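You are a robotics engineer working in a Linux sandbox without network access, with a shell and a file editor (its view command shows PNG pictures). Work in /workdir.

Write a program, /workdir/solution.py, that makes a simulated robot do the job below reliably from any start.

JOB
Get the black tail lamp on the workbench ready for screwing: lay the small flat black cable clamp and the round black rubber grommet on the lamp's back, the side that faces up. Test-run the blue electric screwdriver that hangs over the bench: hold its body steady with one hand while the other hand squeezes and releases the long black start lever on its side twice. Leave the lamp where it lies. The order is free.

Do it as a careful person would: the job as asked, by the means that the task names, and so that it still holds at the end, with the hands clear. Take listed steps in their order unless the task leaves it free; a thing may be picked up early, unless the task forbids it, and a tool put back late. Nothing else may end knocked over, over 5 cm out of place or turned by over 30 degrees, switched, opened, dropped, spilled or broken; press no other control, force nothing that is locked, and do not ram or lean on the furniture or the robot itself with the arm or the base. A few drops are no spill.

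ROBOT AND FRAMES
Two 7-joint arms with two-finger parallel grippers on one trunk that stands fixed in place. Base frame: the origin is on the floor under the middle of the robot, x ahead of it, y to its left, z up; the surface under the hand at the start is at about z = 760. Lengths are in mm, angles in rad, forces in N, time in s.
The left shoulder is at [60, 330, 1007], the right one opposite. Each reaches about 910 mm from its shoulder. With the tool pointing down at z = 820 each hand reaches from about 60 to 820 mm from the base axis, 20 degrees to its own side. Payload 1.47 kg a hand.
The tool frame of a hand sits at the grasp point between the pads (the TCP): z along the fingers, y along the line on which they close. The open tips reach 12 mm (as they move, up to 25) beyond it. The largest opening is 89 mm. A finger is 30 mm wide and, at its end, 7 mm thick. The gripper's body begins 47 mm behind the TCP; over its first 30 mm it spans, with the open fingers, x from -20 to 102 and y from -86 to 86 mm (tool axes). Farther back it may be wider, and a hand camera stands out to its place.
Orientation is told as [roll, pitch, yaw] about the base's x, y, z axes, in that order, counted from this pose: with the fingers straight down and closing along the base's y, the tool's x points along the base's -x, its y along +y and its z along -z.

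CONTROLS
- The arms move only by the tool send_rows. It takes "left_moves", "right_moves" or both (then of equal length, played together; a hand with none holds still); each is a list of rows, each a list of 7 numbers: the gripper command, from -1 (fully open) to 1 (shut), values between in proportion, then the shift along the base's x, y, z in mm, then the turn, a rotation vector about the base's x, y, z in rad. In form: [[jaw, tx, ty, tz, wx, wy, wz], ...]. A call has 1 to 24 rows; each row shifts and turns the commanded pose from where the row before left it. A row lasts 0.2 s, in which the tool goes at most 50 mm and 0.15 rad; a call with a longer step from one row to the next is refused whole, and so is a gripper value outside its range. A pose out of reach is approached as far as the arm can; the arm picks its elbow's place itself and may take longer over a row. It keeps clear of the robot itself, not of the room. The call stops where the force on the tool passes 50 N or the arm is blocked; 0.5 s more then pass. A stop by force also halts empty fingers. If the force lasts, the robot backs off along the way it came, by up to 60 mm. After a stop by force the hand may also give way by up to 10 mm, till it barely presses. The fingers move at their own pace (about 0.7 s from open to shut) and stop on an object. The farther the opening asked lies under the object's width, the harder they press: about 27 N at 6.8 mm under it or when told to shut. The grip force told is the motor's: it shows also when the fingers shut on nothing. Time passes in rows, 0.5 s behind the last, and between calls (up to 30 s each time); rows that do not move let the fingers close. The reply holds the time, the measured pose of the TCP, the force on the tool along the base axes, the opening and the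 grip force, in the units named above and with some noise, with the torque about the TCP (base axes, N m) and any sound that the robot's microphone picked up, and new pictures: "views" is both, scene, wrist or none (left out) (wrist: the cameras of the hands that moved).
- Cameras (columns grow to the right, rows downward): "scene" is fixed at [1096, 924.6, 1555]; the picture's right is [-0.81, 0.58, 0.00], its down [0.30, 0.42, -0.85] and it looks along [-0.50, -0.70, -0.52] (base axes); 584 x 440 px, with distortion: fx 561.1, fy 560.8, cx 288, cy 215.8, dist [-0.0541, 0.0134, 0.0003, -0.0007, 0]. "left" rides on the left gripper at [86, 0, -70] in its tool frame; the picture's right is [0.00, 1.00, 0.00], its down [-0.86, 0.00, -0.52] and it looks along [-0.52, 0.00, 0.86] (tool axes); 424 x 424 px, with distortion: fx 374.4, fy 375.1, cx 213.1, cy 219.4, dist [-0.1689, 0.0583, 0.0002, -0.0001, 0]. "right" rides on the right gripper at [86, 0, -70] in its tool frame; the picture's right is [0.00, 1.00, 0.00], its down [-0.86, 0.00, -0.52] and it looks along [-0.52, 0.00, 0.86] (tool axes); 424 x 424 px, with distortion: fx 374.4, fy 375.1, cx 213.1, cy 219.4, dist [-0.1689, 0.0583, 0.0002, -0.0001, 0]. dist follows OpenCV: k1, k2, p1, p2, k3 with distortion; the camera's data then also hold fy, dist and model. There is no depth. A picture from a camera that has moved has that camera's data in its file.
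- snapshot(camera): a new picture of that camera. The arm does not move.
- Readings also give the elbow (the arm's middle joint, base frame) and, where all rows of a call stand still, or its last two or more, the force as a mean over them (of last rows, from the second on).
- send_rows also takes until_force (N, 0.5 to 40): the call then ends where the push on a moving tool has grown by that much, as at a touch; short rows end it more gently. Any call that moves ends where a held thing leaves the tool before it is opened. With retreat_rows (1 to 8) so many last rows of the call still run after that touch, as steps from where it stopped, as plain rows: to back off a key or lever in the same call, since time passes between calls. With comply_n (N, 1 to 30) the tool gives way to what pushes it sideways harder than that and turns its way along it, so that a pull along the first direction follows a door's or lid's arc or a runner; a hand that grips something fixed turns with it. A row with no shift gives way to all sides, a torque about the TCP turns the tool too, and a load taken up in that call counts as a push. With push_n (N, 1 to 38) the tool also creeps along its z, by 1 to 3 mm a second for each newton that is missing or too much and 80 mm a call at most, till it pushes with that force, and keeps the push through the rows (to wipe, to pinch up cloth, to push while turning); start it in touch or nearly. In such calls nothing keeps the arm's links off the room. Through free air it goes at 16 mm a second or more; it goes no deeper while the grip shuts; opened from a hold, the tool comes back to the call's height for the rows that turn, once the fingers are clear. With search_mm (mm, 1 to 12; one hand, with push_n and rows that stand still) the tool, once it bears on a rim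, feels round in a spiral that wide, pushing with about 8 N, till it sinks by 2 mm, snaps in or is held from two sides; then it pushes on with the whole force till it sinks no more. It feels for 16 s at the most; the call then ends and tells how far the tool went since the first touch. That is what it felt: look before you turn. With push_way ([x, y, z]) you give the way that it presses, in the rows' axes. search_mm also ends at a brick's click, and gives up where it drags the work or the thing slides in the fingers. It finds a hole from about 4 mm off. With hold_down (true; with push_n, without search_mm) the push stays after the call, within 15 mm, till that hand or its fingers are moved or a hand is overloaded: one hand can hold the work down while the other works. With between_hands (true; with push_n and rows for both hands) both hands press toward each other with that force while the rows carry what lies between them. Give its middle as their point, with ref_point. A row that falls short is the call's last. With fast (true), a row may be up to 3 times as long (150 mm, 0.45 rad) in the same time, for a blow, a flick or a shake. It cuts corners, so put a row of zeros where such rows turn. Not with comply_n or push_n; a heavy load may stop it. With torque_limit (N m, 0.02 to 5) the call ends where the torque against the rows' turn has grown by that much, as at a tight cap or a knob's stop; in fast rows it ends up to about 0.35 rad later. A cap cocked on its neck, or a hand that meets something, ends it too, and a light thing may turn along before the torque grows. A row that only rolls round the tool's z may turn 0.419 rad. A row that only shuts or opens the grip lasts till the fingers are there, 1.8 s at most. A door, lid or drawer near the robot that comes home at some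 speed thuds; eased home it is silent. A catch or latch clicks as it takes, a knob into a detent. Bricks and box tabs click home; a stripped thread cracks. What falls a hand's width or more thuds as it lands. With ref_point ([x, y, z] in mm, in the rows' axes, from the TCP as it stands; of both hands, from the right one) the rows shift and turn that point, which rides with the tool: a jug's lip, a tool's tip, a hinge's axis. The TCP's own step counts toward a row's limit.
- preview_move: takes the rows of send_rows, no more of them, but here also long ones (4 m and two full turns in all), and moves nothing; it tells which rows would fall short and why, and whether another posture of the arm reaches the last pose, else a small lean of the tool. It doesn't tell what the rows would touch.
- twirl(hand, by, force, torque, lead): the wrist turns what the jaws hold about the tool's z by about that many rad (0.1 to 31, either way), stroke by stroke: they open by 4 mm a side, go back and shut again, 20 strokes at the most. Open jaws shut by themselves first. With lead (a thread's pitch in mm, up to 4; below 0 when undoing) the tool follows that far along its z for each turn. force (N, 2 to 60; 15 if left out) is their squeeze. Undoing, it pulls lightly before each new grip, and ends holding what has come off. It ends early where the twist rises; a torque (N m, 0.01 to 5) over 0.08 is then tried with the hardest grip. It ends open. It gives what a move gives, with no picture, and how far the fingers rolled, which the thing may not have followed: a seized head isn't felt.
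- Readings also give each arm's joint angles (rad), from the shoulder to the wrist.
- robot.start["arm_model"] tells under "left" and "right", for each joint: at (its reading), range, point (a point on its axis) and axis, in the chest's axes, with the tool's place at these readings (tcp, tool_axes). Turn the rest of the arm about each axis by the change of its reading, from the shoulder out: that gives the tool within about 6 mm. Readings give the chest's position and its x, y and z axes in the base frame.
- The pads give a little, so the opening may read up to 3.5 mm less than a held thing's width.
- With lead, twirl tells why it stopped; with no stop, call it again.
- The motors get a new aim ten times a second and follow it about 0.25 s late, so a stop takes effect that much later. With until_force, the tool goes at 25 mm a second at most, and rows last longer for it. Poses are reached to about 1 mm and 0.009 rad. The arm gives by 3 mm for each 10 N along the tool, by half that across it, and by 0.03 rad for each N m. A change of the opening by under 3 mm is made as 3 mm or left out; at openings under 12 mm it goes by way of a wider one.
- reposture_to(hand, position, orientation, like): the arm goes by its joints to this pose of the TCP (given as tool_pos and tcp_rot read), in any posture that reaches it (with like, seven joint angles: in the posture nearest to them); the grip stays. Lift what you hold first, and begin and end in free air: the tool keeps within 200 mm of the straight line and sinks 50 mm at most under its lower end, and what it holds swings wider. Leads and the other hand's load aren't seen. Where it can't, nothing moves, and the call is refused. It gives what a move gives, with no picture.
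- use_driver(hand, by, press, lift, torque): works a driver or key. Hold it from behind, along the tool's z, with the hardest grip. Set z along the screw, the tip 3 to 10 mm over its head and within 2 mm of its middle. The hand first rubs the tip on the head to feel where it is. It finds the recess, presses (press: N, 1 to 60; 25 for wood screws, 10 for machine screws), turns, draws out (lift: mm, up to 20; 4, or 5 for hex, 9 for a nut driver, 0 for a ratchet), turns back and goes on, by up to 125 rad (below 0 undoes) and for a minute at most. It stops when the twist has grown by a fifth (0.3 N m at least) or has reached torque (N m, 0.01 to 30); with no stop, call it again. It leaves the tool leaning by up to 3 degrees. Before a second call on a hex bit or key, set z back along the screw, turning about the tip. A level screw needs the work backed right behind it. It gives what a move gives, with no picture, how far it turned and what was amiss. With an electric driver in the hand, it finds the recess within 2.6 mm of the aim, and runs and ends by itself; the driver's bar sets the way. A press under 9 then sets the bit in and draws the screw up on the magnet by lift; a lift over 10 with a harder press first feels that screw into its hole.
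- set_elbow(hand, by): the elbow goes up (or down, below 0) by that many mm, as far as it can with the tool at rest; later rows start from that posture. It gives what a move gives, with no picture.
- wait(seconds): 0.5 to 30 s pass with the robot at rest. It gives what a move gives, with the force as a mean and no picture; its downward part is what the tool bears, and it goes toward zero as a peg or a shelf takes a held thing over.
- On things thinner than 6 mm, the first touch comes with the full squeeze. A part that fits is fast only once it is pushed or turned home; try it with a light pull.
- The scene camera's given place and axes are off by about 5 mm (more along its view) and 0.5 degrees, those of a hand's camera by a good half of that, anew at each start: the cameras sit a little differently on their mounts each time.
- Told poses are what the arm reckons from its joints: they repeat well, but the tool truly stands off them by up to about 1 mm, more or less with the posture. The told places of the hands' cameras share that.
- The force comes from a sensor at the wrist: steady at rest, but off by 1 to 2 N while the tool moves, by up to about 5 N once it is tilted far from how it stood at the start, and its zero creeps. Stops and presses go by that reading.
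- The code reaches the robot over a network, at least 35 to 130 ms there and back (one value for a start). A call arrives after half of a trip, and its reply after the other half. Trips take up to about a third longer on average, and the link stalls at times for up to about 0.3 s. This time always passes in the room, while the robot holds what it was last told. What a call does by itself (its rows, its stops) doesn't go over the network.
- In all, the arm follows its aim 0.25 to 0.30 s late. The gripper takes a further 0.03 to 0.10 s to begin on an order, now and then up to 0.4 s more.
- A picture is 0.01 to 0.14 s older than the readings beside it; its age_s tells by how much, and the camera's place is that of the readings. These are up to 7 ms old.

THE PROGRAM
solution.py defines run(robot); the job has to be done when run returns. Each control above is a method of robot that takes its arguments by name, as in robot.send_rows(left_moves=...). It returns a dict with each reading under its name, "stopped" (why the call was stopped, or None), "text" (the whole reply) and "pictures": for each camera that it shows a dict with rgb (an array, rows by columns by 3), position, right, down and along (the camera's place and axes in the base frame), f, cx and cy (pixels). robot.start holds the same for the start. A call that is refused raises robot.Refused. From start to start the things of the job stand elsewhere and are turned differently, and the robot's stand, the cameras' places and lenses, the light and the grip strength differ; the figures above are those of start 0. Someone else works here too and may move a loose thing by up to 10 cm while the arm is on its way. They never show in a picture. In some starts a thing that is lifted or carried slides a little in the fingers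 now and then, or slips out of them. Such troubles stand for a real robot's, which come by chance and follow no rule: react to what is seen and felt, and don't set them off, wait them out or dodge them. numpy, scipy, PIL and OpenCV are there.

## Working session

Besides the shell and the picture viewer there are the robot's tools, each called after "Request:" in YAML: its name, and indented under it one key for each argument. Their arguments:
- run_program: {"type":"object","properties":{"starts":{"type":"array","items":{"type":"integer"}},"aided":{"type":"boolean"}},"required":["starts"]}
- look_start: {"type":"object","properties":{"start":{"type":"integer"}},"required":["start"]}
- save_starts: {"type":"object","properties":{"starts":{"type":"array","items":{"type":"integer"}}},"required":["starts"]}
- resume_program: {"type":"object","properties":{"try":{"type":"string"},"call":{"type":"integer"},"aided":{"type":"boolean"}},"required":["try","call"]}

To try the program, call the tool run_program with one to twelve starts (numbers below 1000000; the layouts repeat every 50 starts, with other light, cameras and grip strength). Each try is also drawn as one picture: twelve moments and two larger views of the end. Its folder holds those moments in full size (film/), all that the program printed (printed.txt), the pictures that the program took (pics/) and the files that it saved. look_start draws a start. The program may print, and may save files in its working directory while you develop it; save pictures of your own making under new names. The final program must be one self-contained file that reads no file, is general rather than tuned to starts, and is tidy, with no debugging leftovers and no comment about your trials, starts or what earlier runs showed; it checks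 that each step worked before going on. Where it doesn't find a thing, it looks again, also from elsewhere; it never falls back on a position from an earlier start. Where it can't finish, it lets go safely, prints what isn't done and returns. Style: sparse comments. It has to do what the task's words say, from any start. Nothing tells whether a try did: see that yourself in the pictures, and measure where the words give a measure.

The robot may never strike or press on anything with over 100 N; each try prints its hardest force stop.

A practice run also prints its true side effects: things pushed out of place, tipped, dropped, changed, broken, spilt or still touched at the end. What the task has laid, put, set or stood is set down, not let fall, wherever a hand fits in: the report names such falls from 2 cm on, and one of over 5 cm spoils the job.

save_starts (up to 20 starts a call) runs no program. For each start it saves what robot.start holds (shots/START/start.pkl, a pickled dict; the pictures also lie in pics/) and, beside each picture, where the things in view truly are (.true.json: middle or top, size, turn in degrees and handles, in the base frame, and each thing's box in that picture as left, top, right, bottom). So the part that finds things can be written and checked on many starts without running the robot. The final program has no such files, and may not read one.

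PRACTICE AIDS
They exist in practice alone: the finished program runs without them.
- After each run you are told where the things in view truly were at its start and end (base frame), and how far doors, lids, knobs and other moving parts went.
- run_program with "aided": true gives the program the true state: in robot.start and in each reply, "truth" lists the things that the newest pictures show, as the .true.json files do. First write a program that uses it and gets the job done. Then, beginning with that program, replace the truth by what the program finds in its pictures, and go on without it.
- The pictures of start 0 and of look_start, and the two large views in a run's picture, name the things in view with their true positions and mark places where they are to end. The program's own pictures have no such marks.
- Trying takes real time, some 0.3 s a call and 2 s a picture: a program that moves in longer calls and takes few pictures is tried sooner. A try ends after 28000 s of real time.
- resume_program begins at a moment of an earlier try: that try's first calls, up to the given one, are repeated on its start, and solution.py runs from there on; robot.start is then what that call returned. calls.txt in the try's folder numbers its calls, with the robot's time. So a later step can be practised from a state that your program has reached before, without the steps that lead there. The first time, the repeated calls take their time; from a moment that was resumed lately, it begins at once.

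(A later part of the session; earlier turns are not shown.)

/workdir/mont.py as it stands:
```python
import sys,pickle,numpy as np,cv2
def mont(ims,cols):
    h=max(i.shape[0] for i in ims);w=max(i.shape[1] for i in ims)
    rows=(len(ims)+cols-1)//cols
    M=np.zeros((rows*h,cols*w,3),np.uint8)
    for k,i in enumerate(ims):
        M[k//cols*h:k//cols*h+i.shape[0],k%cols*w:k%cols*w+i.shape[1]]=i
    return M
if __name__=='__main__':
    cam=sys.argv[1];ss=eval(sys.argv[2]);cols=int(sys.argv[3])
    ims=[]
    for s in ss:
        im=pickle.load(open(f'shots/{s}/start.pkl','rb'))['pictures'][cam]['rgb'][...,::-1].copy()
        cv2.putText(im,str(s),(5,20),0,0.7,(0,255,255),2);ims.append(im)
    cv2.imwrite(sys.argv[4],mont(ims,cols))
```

View /workdir/v/a.png

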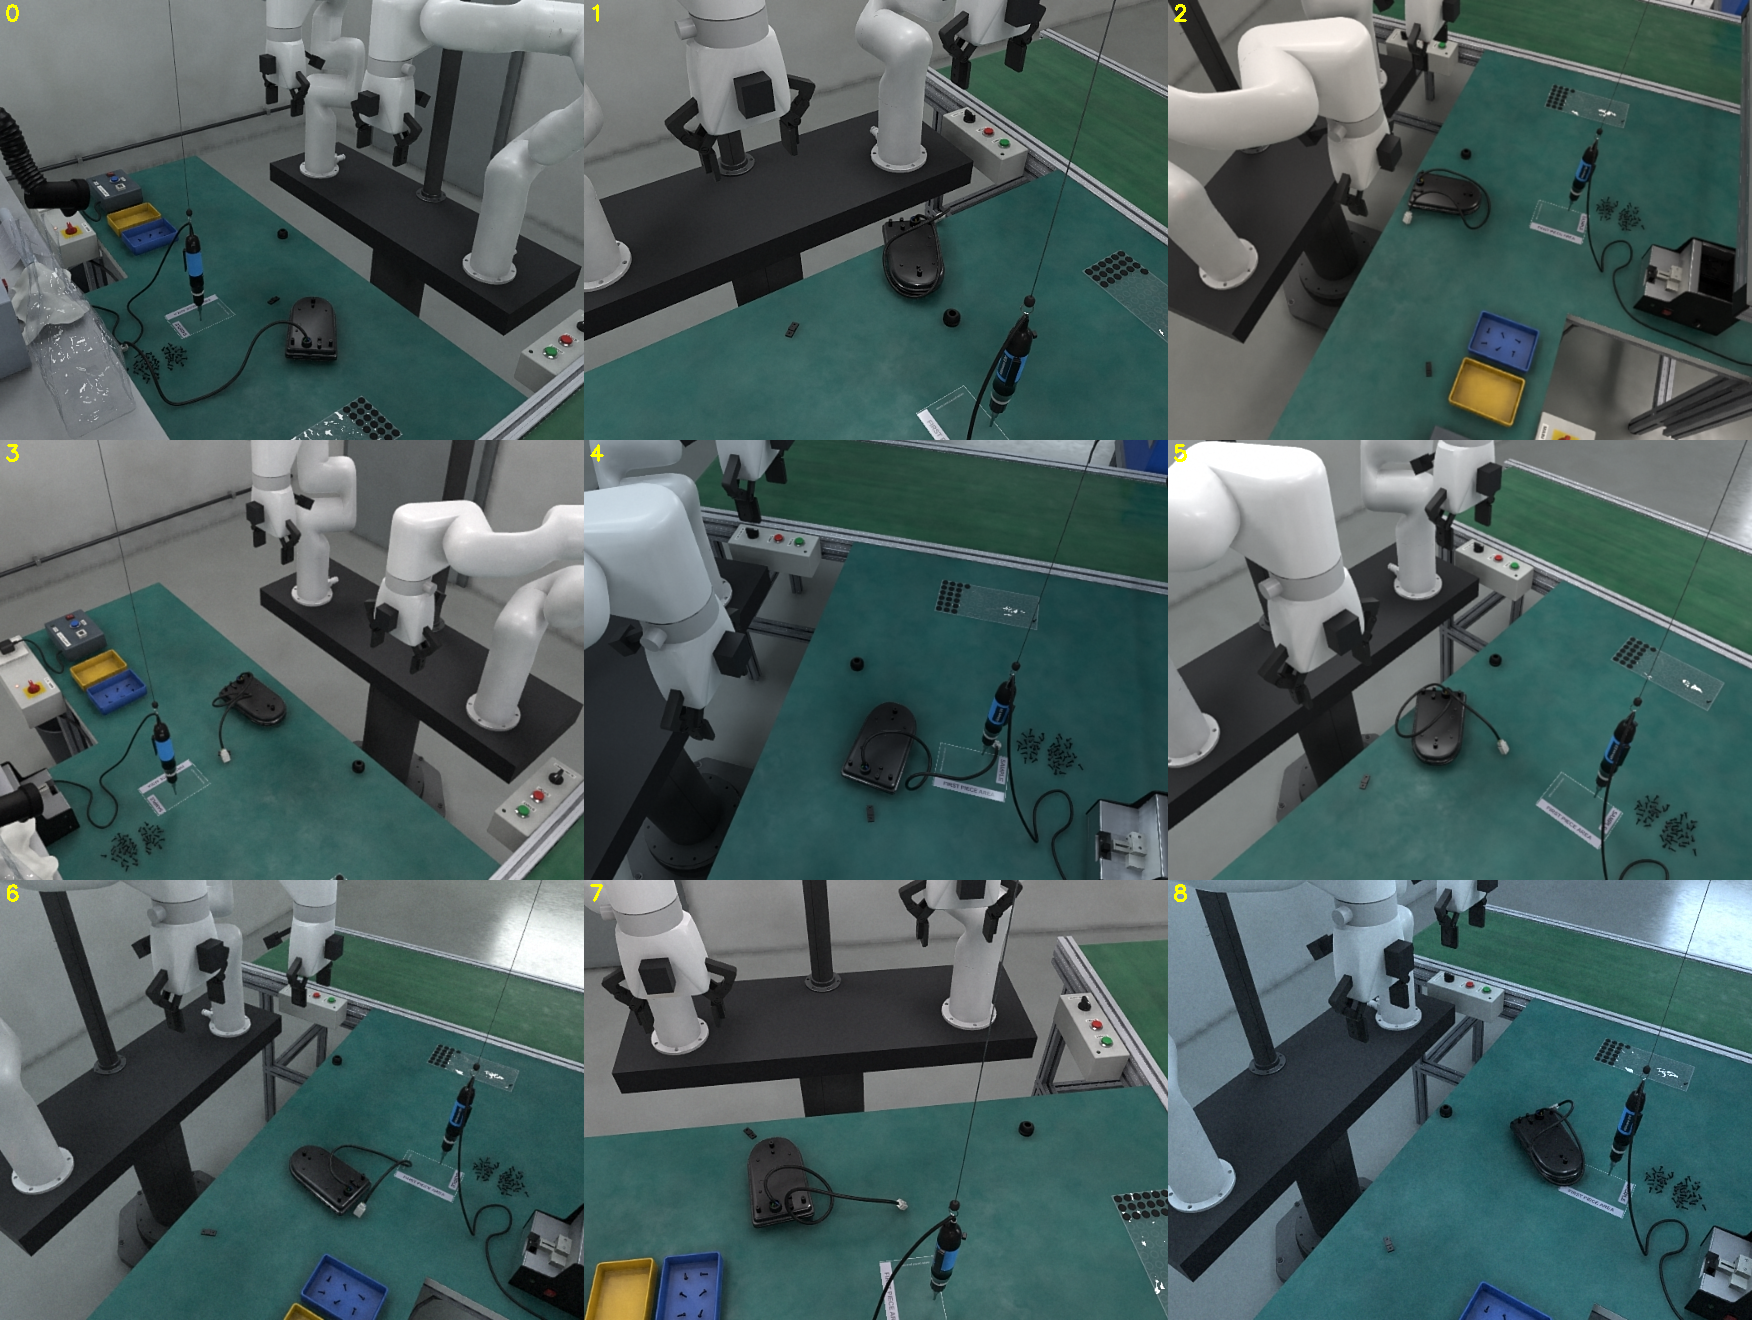

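View /workdir/v/b.png

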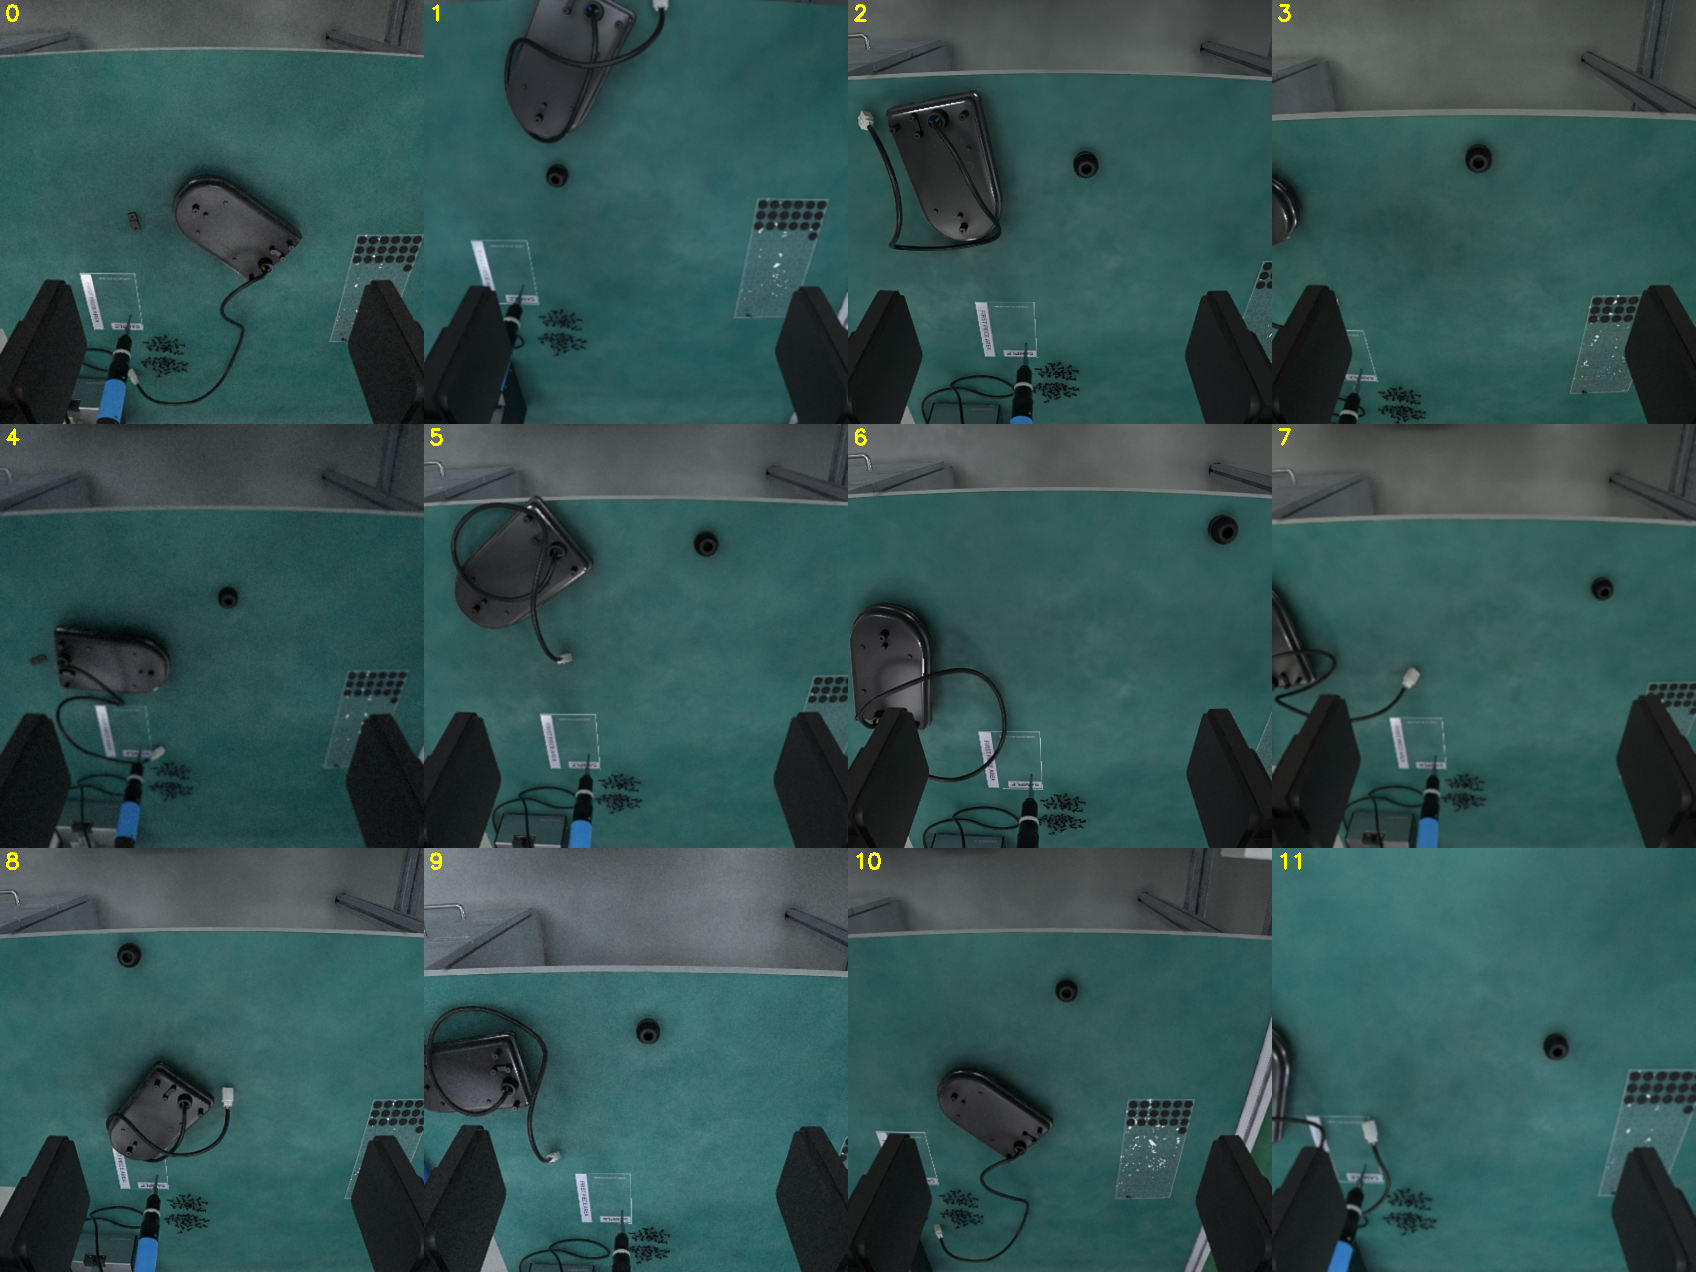

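```bash
cd /workdir; cat > base.py <<'E'
import numpy as np, cv2, pickle, json
from scipy.spatial.transform import Rotation as Rot
DOWN = np.diag([-1.0, 1.0, -1.0])
def rot_of(rpy): return Rot.from_euler('xyz', rpy).as_matrix() @ DOWN
def rpy_of(R): return Rot.from_matrix(R @ DOWN).as_euler('xyz').tolist()
def Rz(a): return Rot.from_euler('z', a).as_matrix()
def aim(heading, dip, cam_up):
    z = np.array([np.cos(heading)*np.cos(dip), np.sin(heading)*np.cos(dip), -np.sin(dip)])
    y = np.array([-np.sin(heading), np.cos(heading), 0.0]) * (-1 if cam_up else 1)
    return np.column_stack([np.cross(y, z), y, z])
class Bot:
    def __init__(s, robot):
        s.r = robot; s.last = robot.start; s.jaw = {'left': -1.0, 'right': -1.0}; s.n=0
    def pose(s, h): return np.array(s.last[h+'_tool_pos']), rot_of(s.last[h+'_tcp_rot'])
    def rows(s, h, p, R, step=45, turn=0.14, n=1):
        p0, R0 = s.pose(h)
        d = (np.array(p, float) - p0) if p is not None else np.zeros(3)
        w = Rot.from_matrix(R @ R0.T).as_rotvec() if R is not None else np.zeros(3)
        n = max(n, int(np.ceil(max(np.linalg.norm(d)/step, np.linalg.norm(w)/turn))))
        return [[s.jaw[h], *(d/n).tolist(), *(w/n).tolist()]] * n
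    def send(s, h, rows, **kw):
        for i in range(0, len(rows), 24):
            s.last = s.r.send_rows(**{h+'_moves': rows[i:i+24]}, **kw)
            if s.last['stopped']: print('STOP', s.last['stopped']); break
        return s.last
    def move(s, h, p=None, R=None, step=45, **kw): return s.send(h, s.rows(h, p, R, step), **kw)
    def repost(s, h, p, R, like=None):
        kw = {} if like is None else {'like': list(map(float,like))}
        s.last = s.r.reposture_to(hand=h, position=list(map(float,p)), orientation=rpy_of(R), **kw); return s.last
    def snap(s, c, name=None):
        r = s.r.snapshot(camera=c); pic = r['pictures'][c]
        s.n+=1
        pickle.dump({'pic':pic,'truth':r.get('truth'),'read':{k:v for k,v in r.items() if k not in('pictures',)}}, open(f'{name or c}_{s.n:02d}.pkl','wb'))
        return pic
E
cat base.py > solution.py; cat >> solution.py <<'E'
def run(robot):
    b = Bot(robot)
    T = {t['name']: t for t in robot.start['truth']} if isinstance(robot.start['truth'], list) else robot.start['truth']
    print(json.dumps(robot.start['truth'], default=str)[:3000])
    D = np.array([733,120,944.])
    L = np.array([562,271,800.])
    r = b.move('left', L+[0,0,110]); print(r['text']); b.snap('left')
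    r = b.move('left', L+[-20,0,130], aim(0, np.radians(120), False)); print(r['text']); b.snap('left')
    r = b.move('left', [400,350,1100], DOWN)
    for h, hd in (('right', 47), ('left', -43)):
        R = aim(np.radians(hd), 0, True)
        p = D - 120*R[:,2] + [0,0,10]
        try:
            r = b.repost(h, p-80*R[:,2], R); print(r['text'])
        except robot.Refused as e: print('REF', e); continue
        b.snap(h); b.snap('scene')
        r = b.move(h, p); print(r['text']); b.snap(h)
        r = b.move(h, p+60*R[:,2]+[0,0,-20]); print(r['text']); b.snap(h)
        r = b.move(h, p-80*R[:,2])
E
```

```text
(no output)
```

Request:
run_program:
  starts: [0]
  aided: true

```text
start 0: the program ran to its end; ended at 22 s after 21 calls; force stops 0; side effects: none; picture: runs/003_start0/film.png
truly, at the start (base frame, mm): rubber grommet middle [401.0, -56.0, 769.0], turned 53.0 degrees; black tail lamp middle [562.0, 271.0, 784.0], turned -40.0 degrees; black cable clamp middle [566.0, 141.0, 763.0], turned 100.0 degrees; electric screwdriver middle [733.0, 120.0, 944.0], turned -95.0 degrees; driver start lever middle [747.0, 108.0, 927.0], turned to -0.0 degrees (shut 0.0, open 4.0); direction switch middle [739.0, 136.0, 971.0], slid to 0.0 (shut 0.0, open 7.0)
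truly, at the end (base frame, mm): rubber grommet middle [401.0, -56.0, 769.0], turned 53.0 degrees; black tail lamp middle [562.0, 271.0, 784.0], turned -40.0 degrees; black cable clamp middle [566.0, 141.0, 763.0], turned 100.0 degrees; electric screwdriver middle [733.0, 120.0, 944.0], turned -95.0 degrees; driver start lever middle [747.0, 108.0, 927.0], turned to -0.0 degrees (shut 0.0, open 4.0); direction switch middle [739.0, 136.0, 971.0], slid to 0.0 (shut 0.0, open 7.0); torque ring middle [732.0, 118.0, 834.0], turned to 90.0 degrees (shut 0.0, open 180.0); driver bit middle [732.0, 118.0, 805.0], turned to 0.0 degrees (shut 0.0, open 360.0); lamp lead middle [788.0, 248.0, 802.0]; round foam pad middle [597.0, 457.0, 762.0], turned -102.0 degrees; round foam pad middle [614.0, 457.0, 762.0], turned -102.0 degrees; round foam pad middle [631.0, 457.0, 762.0], turned -102.0 degrees; round foam pad middle [597.0, 474.0, 762.0], turned -102.0 degrees; round foam pad middle [614.0, 474.0, 762.0], turned -102.0 degrees; blue parts tray middle [685.0, -235.0, 774.0], turned -90.0 degrees; round foam pad middle [631.0, 474.0, 762.0], turned -102.0 degrees
truly, parts that move: driver start lever turns from 0 (shut) to 4 (open) degrees: -0 at the start, -0 to -0 on the way, -0 at the end; direction switch slides from 0 (shut) to 7 (open) mm: 0 at the start, 0 to 0 on the way, 0 at the end; torque ring turns from 0 (shut) to 180 (open) degrees: 90 at the start, 90 to 90 on the way, 90 at the end; driver bit turns from 0 (shut) to 360 (open) degrees: 0 at the start, 0 to 0 on the way, 0 at the end; feeder switch turns from -12 (shut) to 12 (open) degrees: -12 at the start, -12 to -12 on the way, -12 at the end
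ight_gripper_force: 0.0
right_joint angles: [1.1, 0.806, -0.721, 1.784, 2.862, 1.026, -2.484]
right_elbow: [199.1, -132.8, 1180.9]
right joints allow a turn about the tool's z of: [6.283, -0.873]
chest position: [-0.0, 0.0, 1007.0]
chest axes: [[1.0, 0.0, -0.0001], [0.0, 1.0, 0.0], [0.0001, 0.0, 1.0]]
t: 18.6
left_tool_pos: [587.2, 256.6, 953.9]
left_tcp_rot: [-1.839, 1.569, 0.551]
left_force: [-1.4, 3.0, 2.1]
left_torque: [0.2, 0.17, -0.23]
left_opening: 88.8
left_gripper_force: 0.1
left_joint angles: [1.559, -1.733, -1.62, 2.58, 0.288, -0.267, -2.004]
left_elbow: [108.9, 619.2, 957.1]
right_tool_pos: [596.5, -25.5, 953.3]
right_tcp_rot: [1.374, 1.569, -0.944]
right_force: [-0.8, 0.4, -1.1]
right_torque: [0.11, -0.14, -0.1]
right_opening: 88.8
right_gripper_force: 0.0
right_joint angles: [1.229, 0.415, -0.874, 2.327, 2.709, 1.203, -2.637]
right_elbow: [147.9, -202.8, 1260.9]
chest position: [-0.0, 0.0, 1007.0]
chest axes: [[1.0, 0.0, 0.0], [0.0, 1.0, 0.0], [0.0, 0.0, 1.0]]
t: 19.7
left_tool_pos: [645.0, 201.7, 954.4]
left_tcp_rot: [-1.789, 1.569, 0.6]
left_force: [-1.4, 3.2, 1.8]
left_torque: [0.19, 0.14, -0.24]
left_opening: 88.8
left_gripper_force: 0.0
left_joint angles: [1.869, -1.78, -1.578, 2.384, 0.232, -0.379, -1.983]
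left_elbow: [195.0, 588.1, 946.2]
right_tool_pos: [596.6, -25.6, 953.3]
right_tcp_rot: [1.292, 1.569, -1.026]
right_force: [-0.9, 0.1, -1.2]
right_torque: [0.11, -0.14, -0.08]
right_opening: 88.8
right_gripper_force: 0.1
right_joint angles: [1.229, 0.415, -0.874, 2.327, 2.709, 1.203, -2.637]
right_elbow: [148.0, -203.0, 1261.8]
left joints allow a turn about the tool's z of: [3.142, -5.76]
chest position: [-0.0, 0.0, 1007.0]
chest axes: [[1.0, 0.0, -0.0001], [0.0, 1.0, 0.0], [0.0001, 0.0, 1.0]]
t: 20.8
left_tool_pos: [689.0, 160.7, 934.7]
left_tcp_rot: [-2.086, 1.569, 0.304]
left_force: [-1.6, 3.0, 1.8]
left_torque: [0.17, 0.14, -0.19]
left_opening: 88.8
left_gripper_force: 0.0
left_joint angles: [2.077, -1.843, -1.573, 2.196, 0.162, -0.393, -1.988]
left_elbow: [243.0, 551.1, 928.0]
right_tool_pos: [596.5, -25.5, 953.4]
right_tcp_rot: [1.351, 1.569, -0.967]
right_force: [-0.7, 0.2, -1.0]
right_torque: [0.09, -0.13, -0.07]
right_opening: 88.8
right_gripper_force: 0.1
right_joint angles: [1.229, 0.415, -0.874, 2.327, 2.709, 1.203, -2.637]
right_elbow: [148.0, -203.0, 1261.8]
left joints allow a turn about the tool's z of: [3.142, -5.585]
chest position: [-0.0, 0.0, 1007.0]
chest axes: [[1.0, 0.0, 0.0], [0.0, 1.0, 0.0], [0.0, 0.0, 1.0]]
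```

```bash
cd /workdir; ls -R runs/003_start0; head -c 5000 runs/003_start0/printed.txt; cat runs/003_start0/calls.txt
```

```text
runs/003_start0:
calls.txt
film
film.png
left_01.pkl
left_02.pkl
left_07.pkl
left_09.pkl
left_10.pkl
pics
printed.txt
right_03.pkl
right_05.pkl
right_06.pkl
scene_04.pkl
scene_08.pkl
solution.py

runs/003_start0/film:
00_0s.png
01_0s.png
02_6s.png
03_6s.png
04_10s.png
05_10s.png
06_15s.png
07_15s.png
08_19s.png
09_19s.png
10_22s.png
11_22s.png

runs/003_start0/pics:
000_left.json
000_left.png
000_right.json
000_right.png
000_scene.json
000_scene.png
002_left.json
002_left.png
004_left.json
004_left.png
008_right.json
008_right.png
009_scene.json
009_scene.png
011_right.json
011_right.png
013_right.json
013_right.png
017_left.json
017_left.png
018_scene.json
018_scene.png
020_left.json
020_left.png
022_left.json
022_left.png
[{"name": "rubber grommet", "centre": [401.0, -56.0, 769.0], "size": [28.0, 28.0, 19.0], "yaw": 53.0, "tilt": 0, "foot_top_z": [760.0, 779.0]}, {"name": "black tail lamp", "centre": [562.0, 271.0, 784.0], "size": [100.0, 166.0, 48.0], "yaw": -40.0, "tilt": 0, "foot_top_z": [760.0, 808.0]}, {"name": "black cable clamp", "centre": [566.0, 141.0, 763.0], "size": [11.0, 28.0, 6.0], "yaw": 100.0, "tilt": 0, "foot_top_z": [760.0, 766.0]}, {"name": "electric screwdriver", "centre": [733.0, 120.0, 944.0], "size": [28.0, 27.0, 189.0], "yaw": -95.0, "tilt": 1, "foot_top_z": [850.0, 1039.0]}, {"name": "driver start lever", "centre": [747.0, 108.0, 927.0], "handles": [[748.0, 106.0, 912.0]], "moves": "turns", "axis": [0.67, 0.75, -0.02], "pivot": [745.0, 110.0, 950.0], "now": -0.0, "shut_open": [0.0, 4.0]}, {"name": "direction switch", "centre": [739.0, 136.0, 971.0], "handles": [[740.0, 138.0, 971.0]], "moves": "slides", "axis": [-0.01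, -0.02, -1.0], "now": 0.0, "shut_open": [0.0, 7.0]}]
t: 1.8
left_tool_pos: [561.7, 270.6, 911.1]
left_tcp_rot: [-0.001, 0.003, 0.0]
left_force: [0.0, -0.3, 0.3]
left_torque: [0.01, -0.01, -0.01]
left_opening: 88.8
left_gripper_force: 0.1
left_joint angles: [2.147, -0.464, -1.892, 1.967, -0.503, 1.077, -2.665]
left_elbow: [181.0, 425.0, 1260.9]
right_tool_pos: [384.9, -71.5, 1107.6]
right_tcp_rot: [0.0, 0.0, 0.0]
right_force: [0.2, 0.0, -0.3]
right_torque: [-0.01, 0.02, 0.0]
right_opening: 88.8
right_gripper_force: 0.0
right_joint angles: [0.675, -0.206, -0.002, 1.857, 0.0, 1.491, -2.468]
right_elbow: [53.1, -335.0, 1304.9]
left joints allow a turn about the tool's z of: [0.698, -5.934]
chest position: [-0.0, -0.1, 1007.0]
chest axes: [[1.0, -0.0001, 0.0], [0.0001, 1.0, 0.0001], [0.0, -0.0001, 1.0]]
t: 3.2
left_tool_pos: [542.5, 271.2, 929.7]
left_tcp_rot: [0.004, 0.515, 0.005]
left_force: [-0.5, -0.3, -0.1]
left_torque: [0.02, -0.04, 0.02]
left_opening: 88.8
left_gripper_force: 0.1
left_joint angles: [2.559, -0.775, -2.117, 1.391, -0.436, 1.801, -2.679]
left_elbow: [271.9, 416.1, 1197.0]
right_tool_pos: [384.9, -71.3, 1107.6]
right_tcp_rot: [0.0, 0.0, 0.0]
right_force: [-0.3, 0.2, 0.2]
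right_torque: [-0.02, -0.04, 0.01]
right_opening: 88.8
right_gripper_force: 0.0
right_joint angles: [0.675, -0.206, -0.002, 1.857, 0.0, 1.491, -2.468]
right_elbow: [54.1, -334.9, 1305.0]
left joints allow a turn about the tool's z of: [0.698, -5.934]
chest position: [-0.0, -0.1, 1007.0]
chest axes: [[1.0, -0.0001, 0.0], [0.0001, 1.0, 0.0001], [0.0, -0.0001, 1.0]]
solution.py:48: UserWarning: Gimbal lock detected. Setting third angle to zero since it is not possible to uniquely determine all angles.
  r = b.repost(h, p-80*R[:,2], R); print(r['text'])
t: 9.7
left_tool_pos: [400.0, 349.3, 1099.9]
left_tcp_rot: [0.0, 0.004, -0.005]
left_force: [-0.1, 0.0, -0.2]
left_torque: [0.0, -0.02, 0.0]
left_opening: 88.8
left_gripper_force: 0.1
left_joint angles: [1.152, -0.773, -0.77, 2.059, -0.51, 1.681, -2.66]
left_elbow: [21.0, 507.0, 1243.1]
right_tool_pos: [596.6, -26.5, 954.5]
right_tcp_rot: [1.279, 1.569, -1.039]
right_force: [-0.7, 1.0, -1.0]
right_torque: [0.1, -0.12, -0.16]
right_opening: 88.8
right_gripper_force: 0.0
right_joint angles: [1.237, 0.415, -0.885, 2.328, 2.705, 1.204, -2.634]
right_elbow: [146.9, -203.0, 1261.9]
chest position: [-0.0, 0.0, 1007.0]
chest axes: [[1.0, 0.0, 0.0], [0.0, 1.0, 0.0], [0.0, 0.0, 1.0]]
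t: 11.6
left_tool_pos: [400.1, 349.3, 1099.7]
left_tcp_rot: [0.0, 0.004, -0.005]
left_force: [-0.1, 0.2, 0.0]
left_torque: [-0.02, -0.02, 0.0]
left_opening: 88.8
left_gripper_force: 0.1
left_joint angles: [1.152, -0.773, -0.77, 2.061, -0.51, 1.679, -2.66]
left_elbow: [21.0, 507.0, 1243.1]
right_tool_pos: [651.4, 32.3, 954.9]
right_tcp_rot: [1.342, 1.569, -0.977]
right_force: [-0.8, 0.6, -1.4]
right_torque: [0.14, -0.17, -0.12]
right_opening: 88.8
right_gripper_force: 0.1
right_joint angles: [1.173, 0.616, -0.791, 2.037, 2.794, 1.096, -2.534]
right_elbow: [172.1, -160.9, 1225.0]
right joints allow a turn about the tool's z of: [6.283, -1.047]
chest position: [-0.0, 0.0, 1007.0]
chest axes: [[1.0, 0.0, 0.0], [0.0, 1.0, 0.0], [0.0, 0.0, 1.0]]
t: 12.6
left_tool_pos: [400.0, 349.3, 1099.6]
left_tcp_rot: [0.0, 0.004, -0.005]
left_force: [-0.1, 0.0, 0.0]
left_torque: [0.0, -0.02, 0.0]
left_opening: 88.8
left_gripper_force: 0.0
left_joint angles: [1.152, -0.773, -0.77, 2.061, -0.51, 1.679, -2.66]
left_elbow: [21.0, 507.0, 1243.1]
right_tool_pos: [691.9, 75.8, 933.0]
right_tcp_rot: [1.532, 1.571, -0.784]
right_force: [-1.3, 0.0, -1.0]
right_torque: [0.09, -0.12, -0.13]
right_opening: 88.8
right_gripper_force: 0.0
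right_joint angles: [1.1, 0.806, -0.721, 1.784, 2.862, 1.026, -2.484]
right_elbow: [199.1, -132.8, 1180.9]
right joints allow a turn about the tool's z of: [6.283, -0.873]
chest position: [-0.0, 0.0, 1007.0]
chest axes: [[1.0, 0.0, -0.0001], [0.0, 1.0, 0.0], [0.0001, 0.0, 1.0]]
t: 18.6
left_tool_pos: [587.2, 256.6, 953.9]
left_tcp_rot: [-1.839, 1.569, 0.551]
left_force: [-1.4, 3.0, 2.1]
lef1 1.8 s send_rows
2 1.8 s snapshot
3 3.2 s send_rows
4 3.3 s snapshot
5 5.9 s send_rows
6 9.7 s reposture_to
7 9.7 s snapshot
8 9.8 s snapshot
9 11.6 s send_rows
10 11.6 s snapshot
11 12.6 s send_rows
12 12.7 s snapshot
13 14.8 s send_rows
14 18.6 s reposture_to
15 18.7 s snapshot
16 18.7 s snapshot
17 19.7 s send_rows
18 19.8 s snapshot
19 20.8 s send_rows
20 20.8 s snapshot
21 22.4 s send_rows
```

View /workdir/runs/003_start0/film.png

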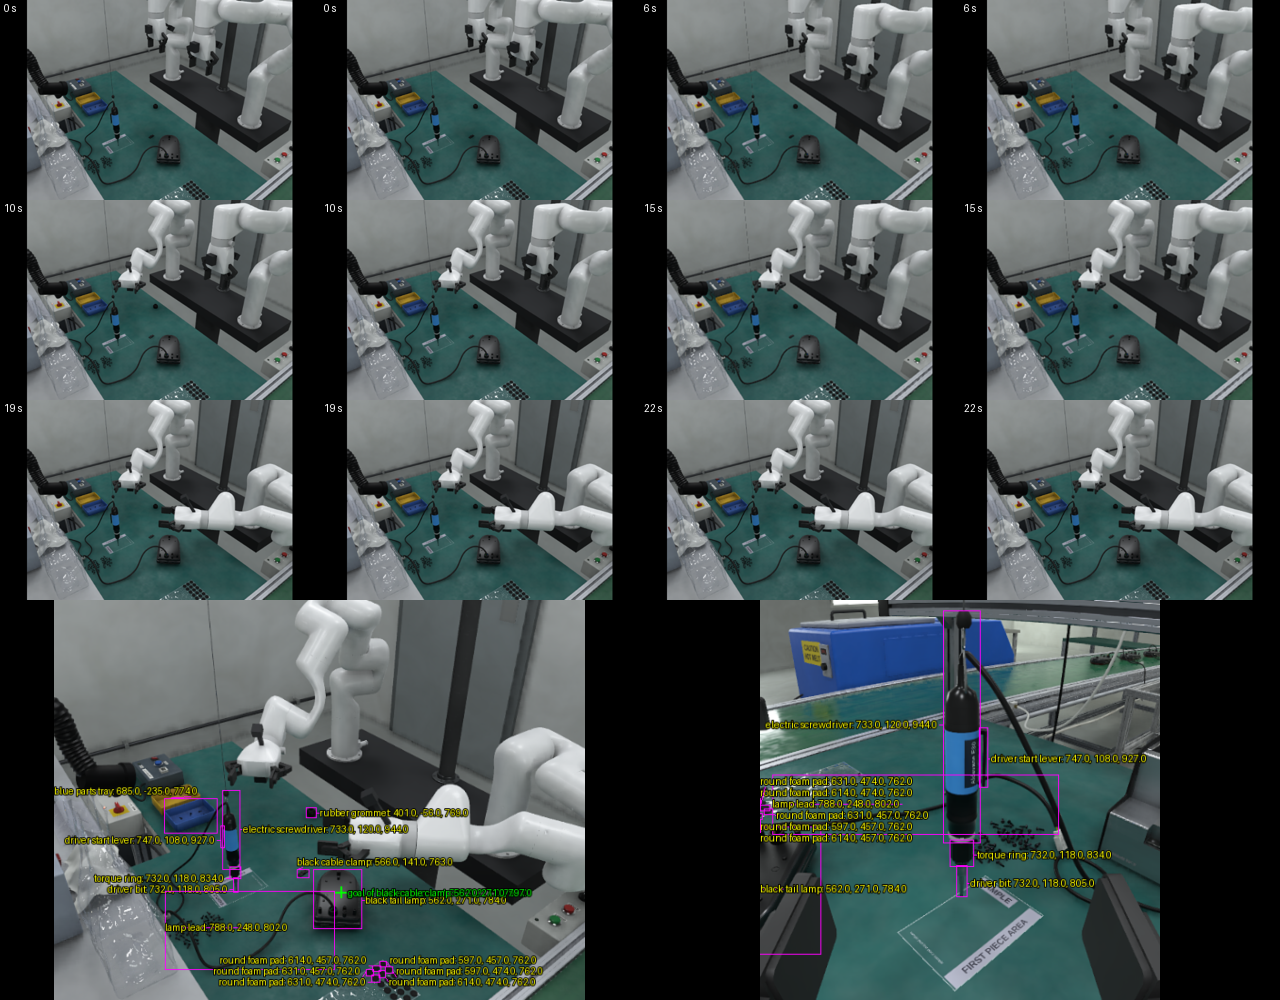

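```bash
cd /workdir; cat > show.py <<'E'
import sys,cv2,numpy as np
from mont import mont
out,cols,sc,gam=sys.argv[1],int(sys.argv[2]),float(sys.argv[3]),float(sys.argv[4])
ims=[]
for f in sys.argv[5:]:
    im=cv2.imread(f); im=cv2.resize(im,None,fx=sc,fy=sc,interpolation=cv2.INTER_CUBIC)
    im=(255*(im/255.)**gam).astype(np.uint8)
    cv2.putText(im,f.split('/')[-1][:-4],(5,15),0,0.5,(0,255,255),1);ims.append(im)
cv2.imwrite(out,mont(ims,cols))
E
P=runs/003_start0/pics; python3 show.py v/a.png 3 1.5 0.6 $P/008_right.png $P/011_right.png $P/013_right.png $P/017_left.png $P/020_left.png $P/022_left.png;  python3 show.py v/b.png 2 2 0.6 $P/002_left.png $P/004_left.png
```

```text
(no output)
```

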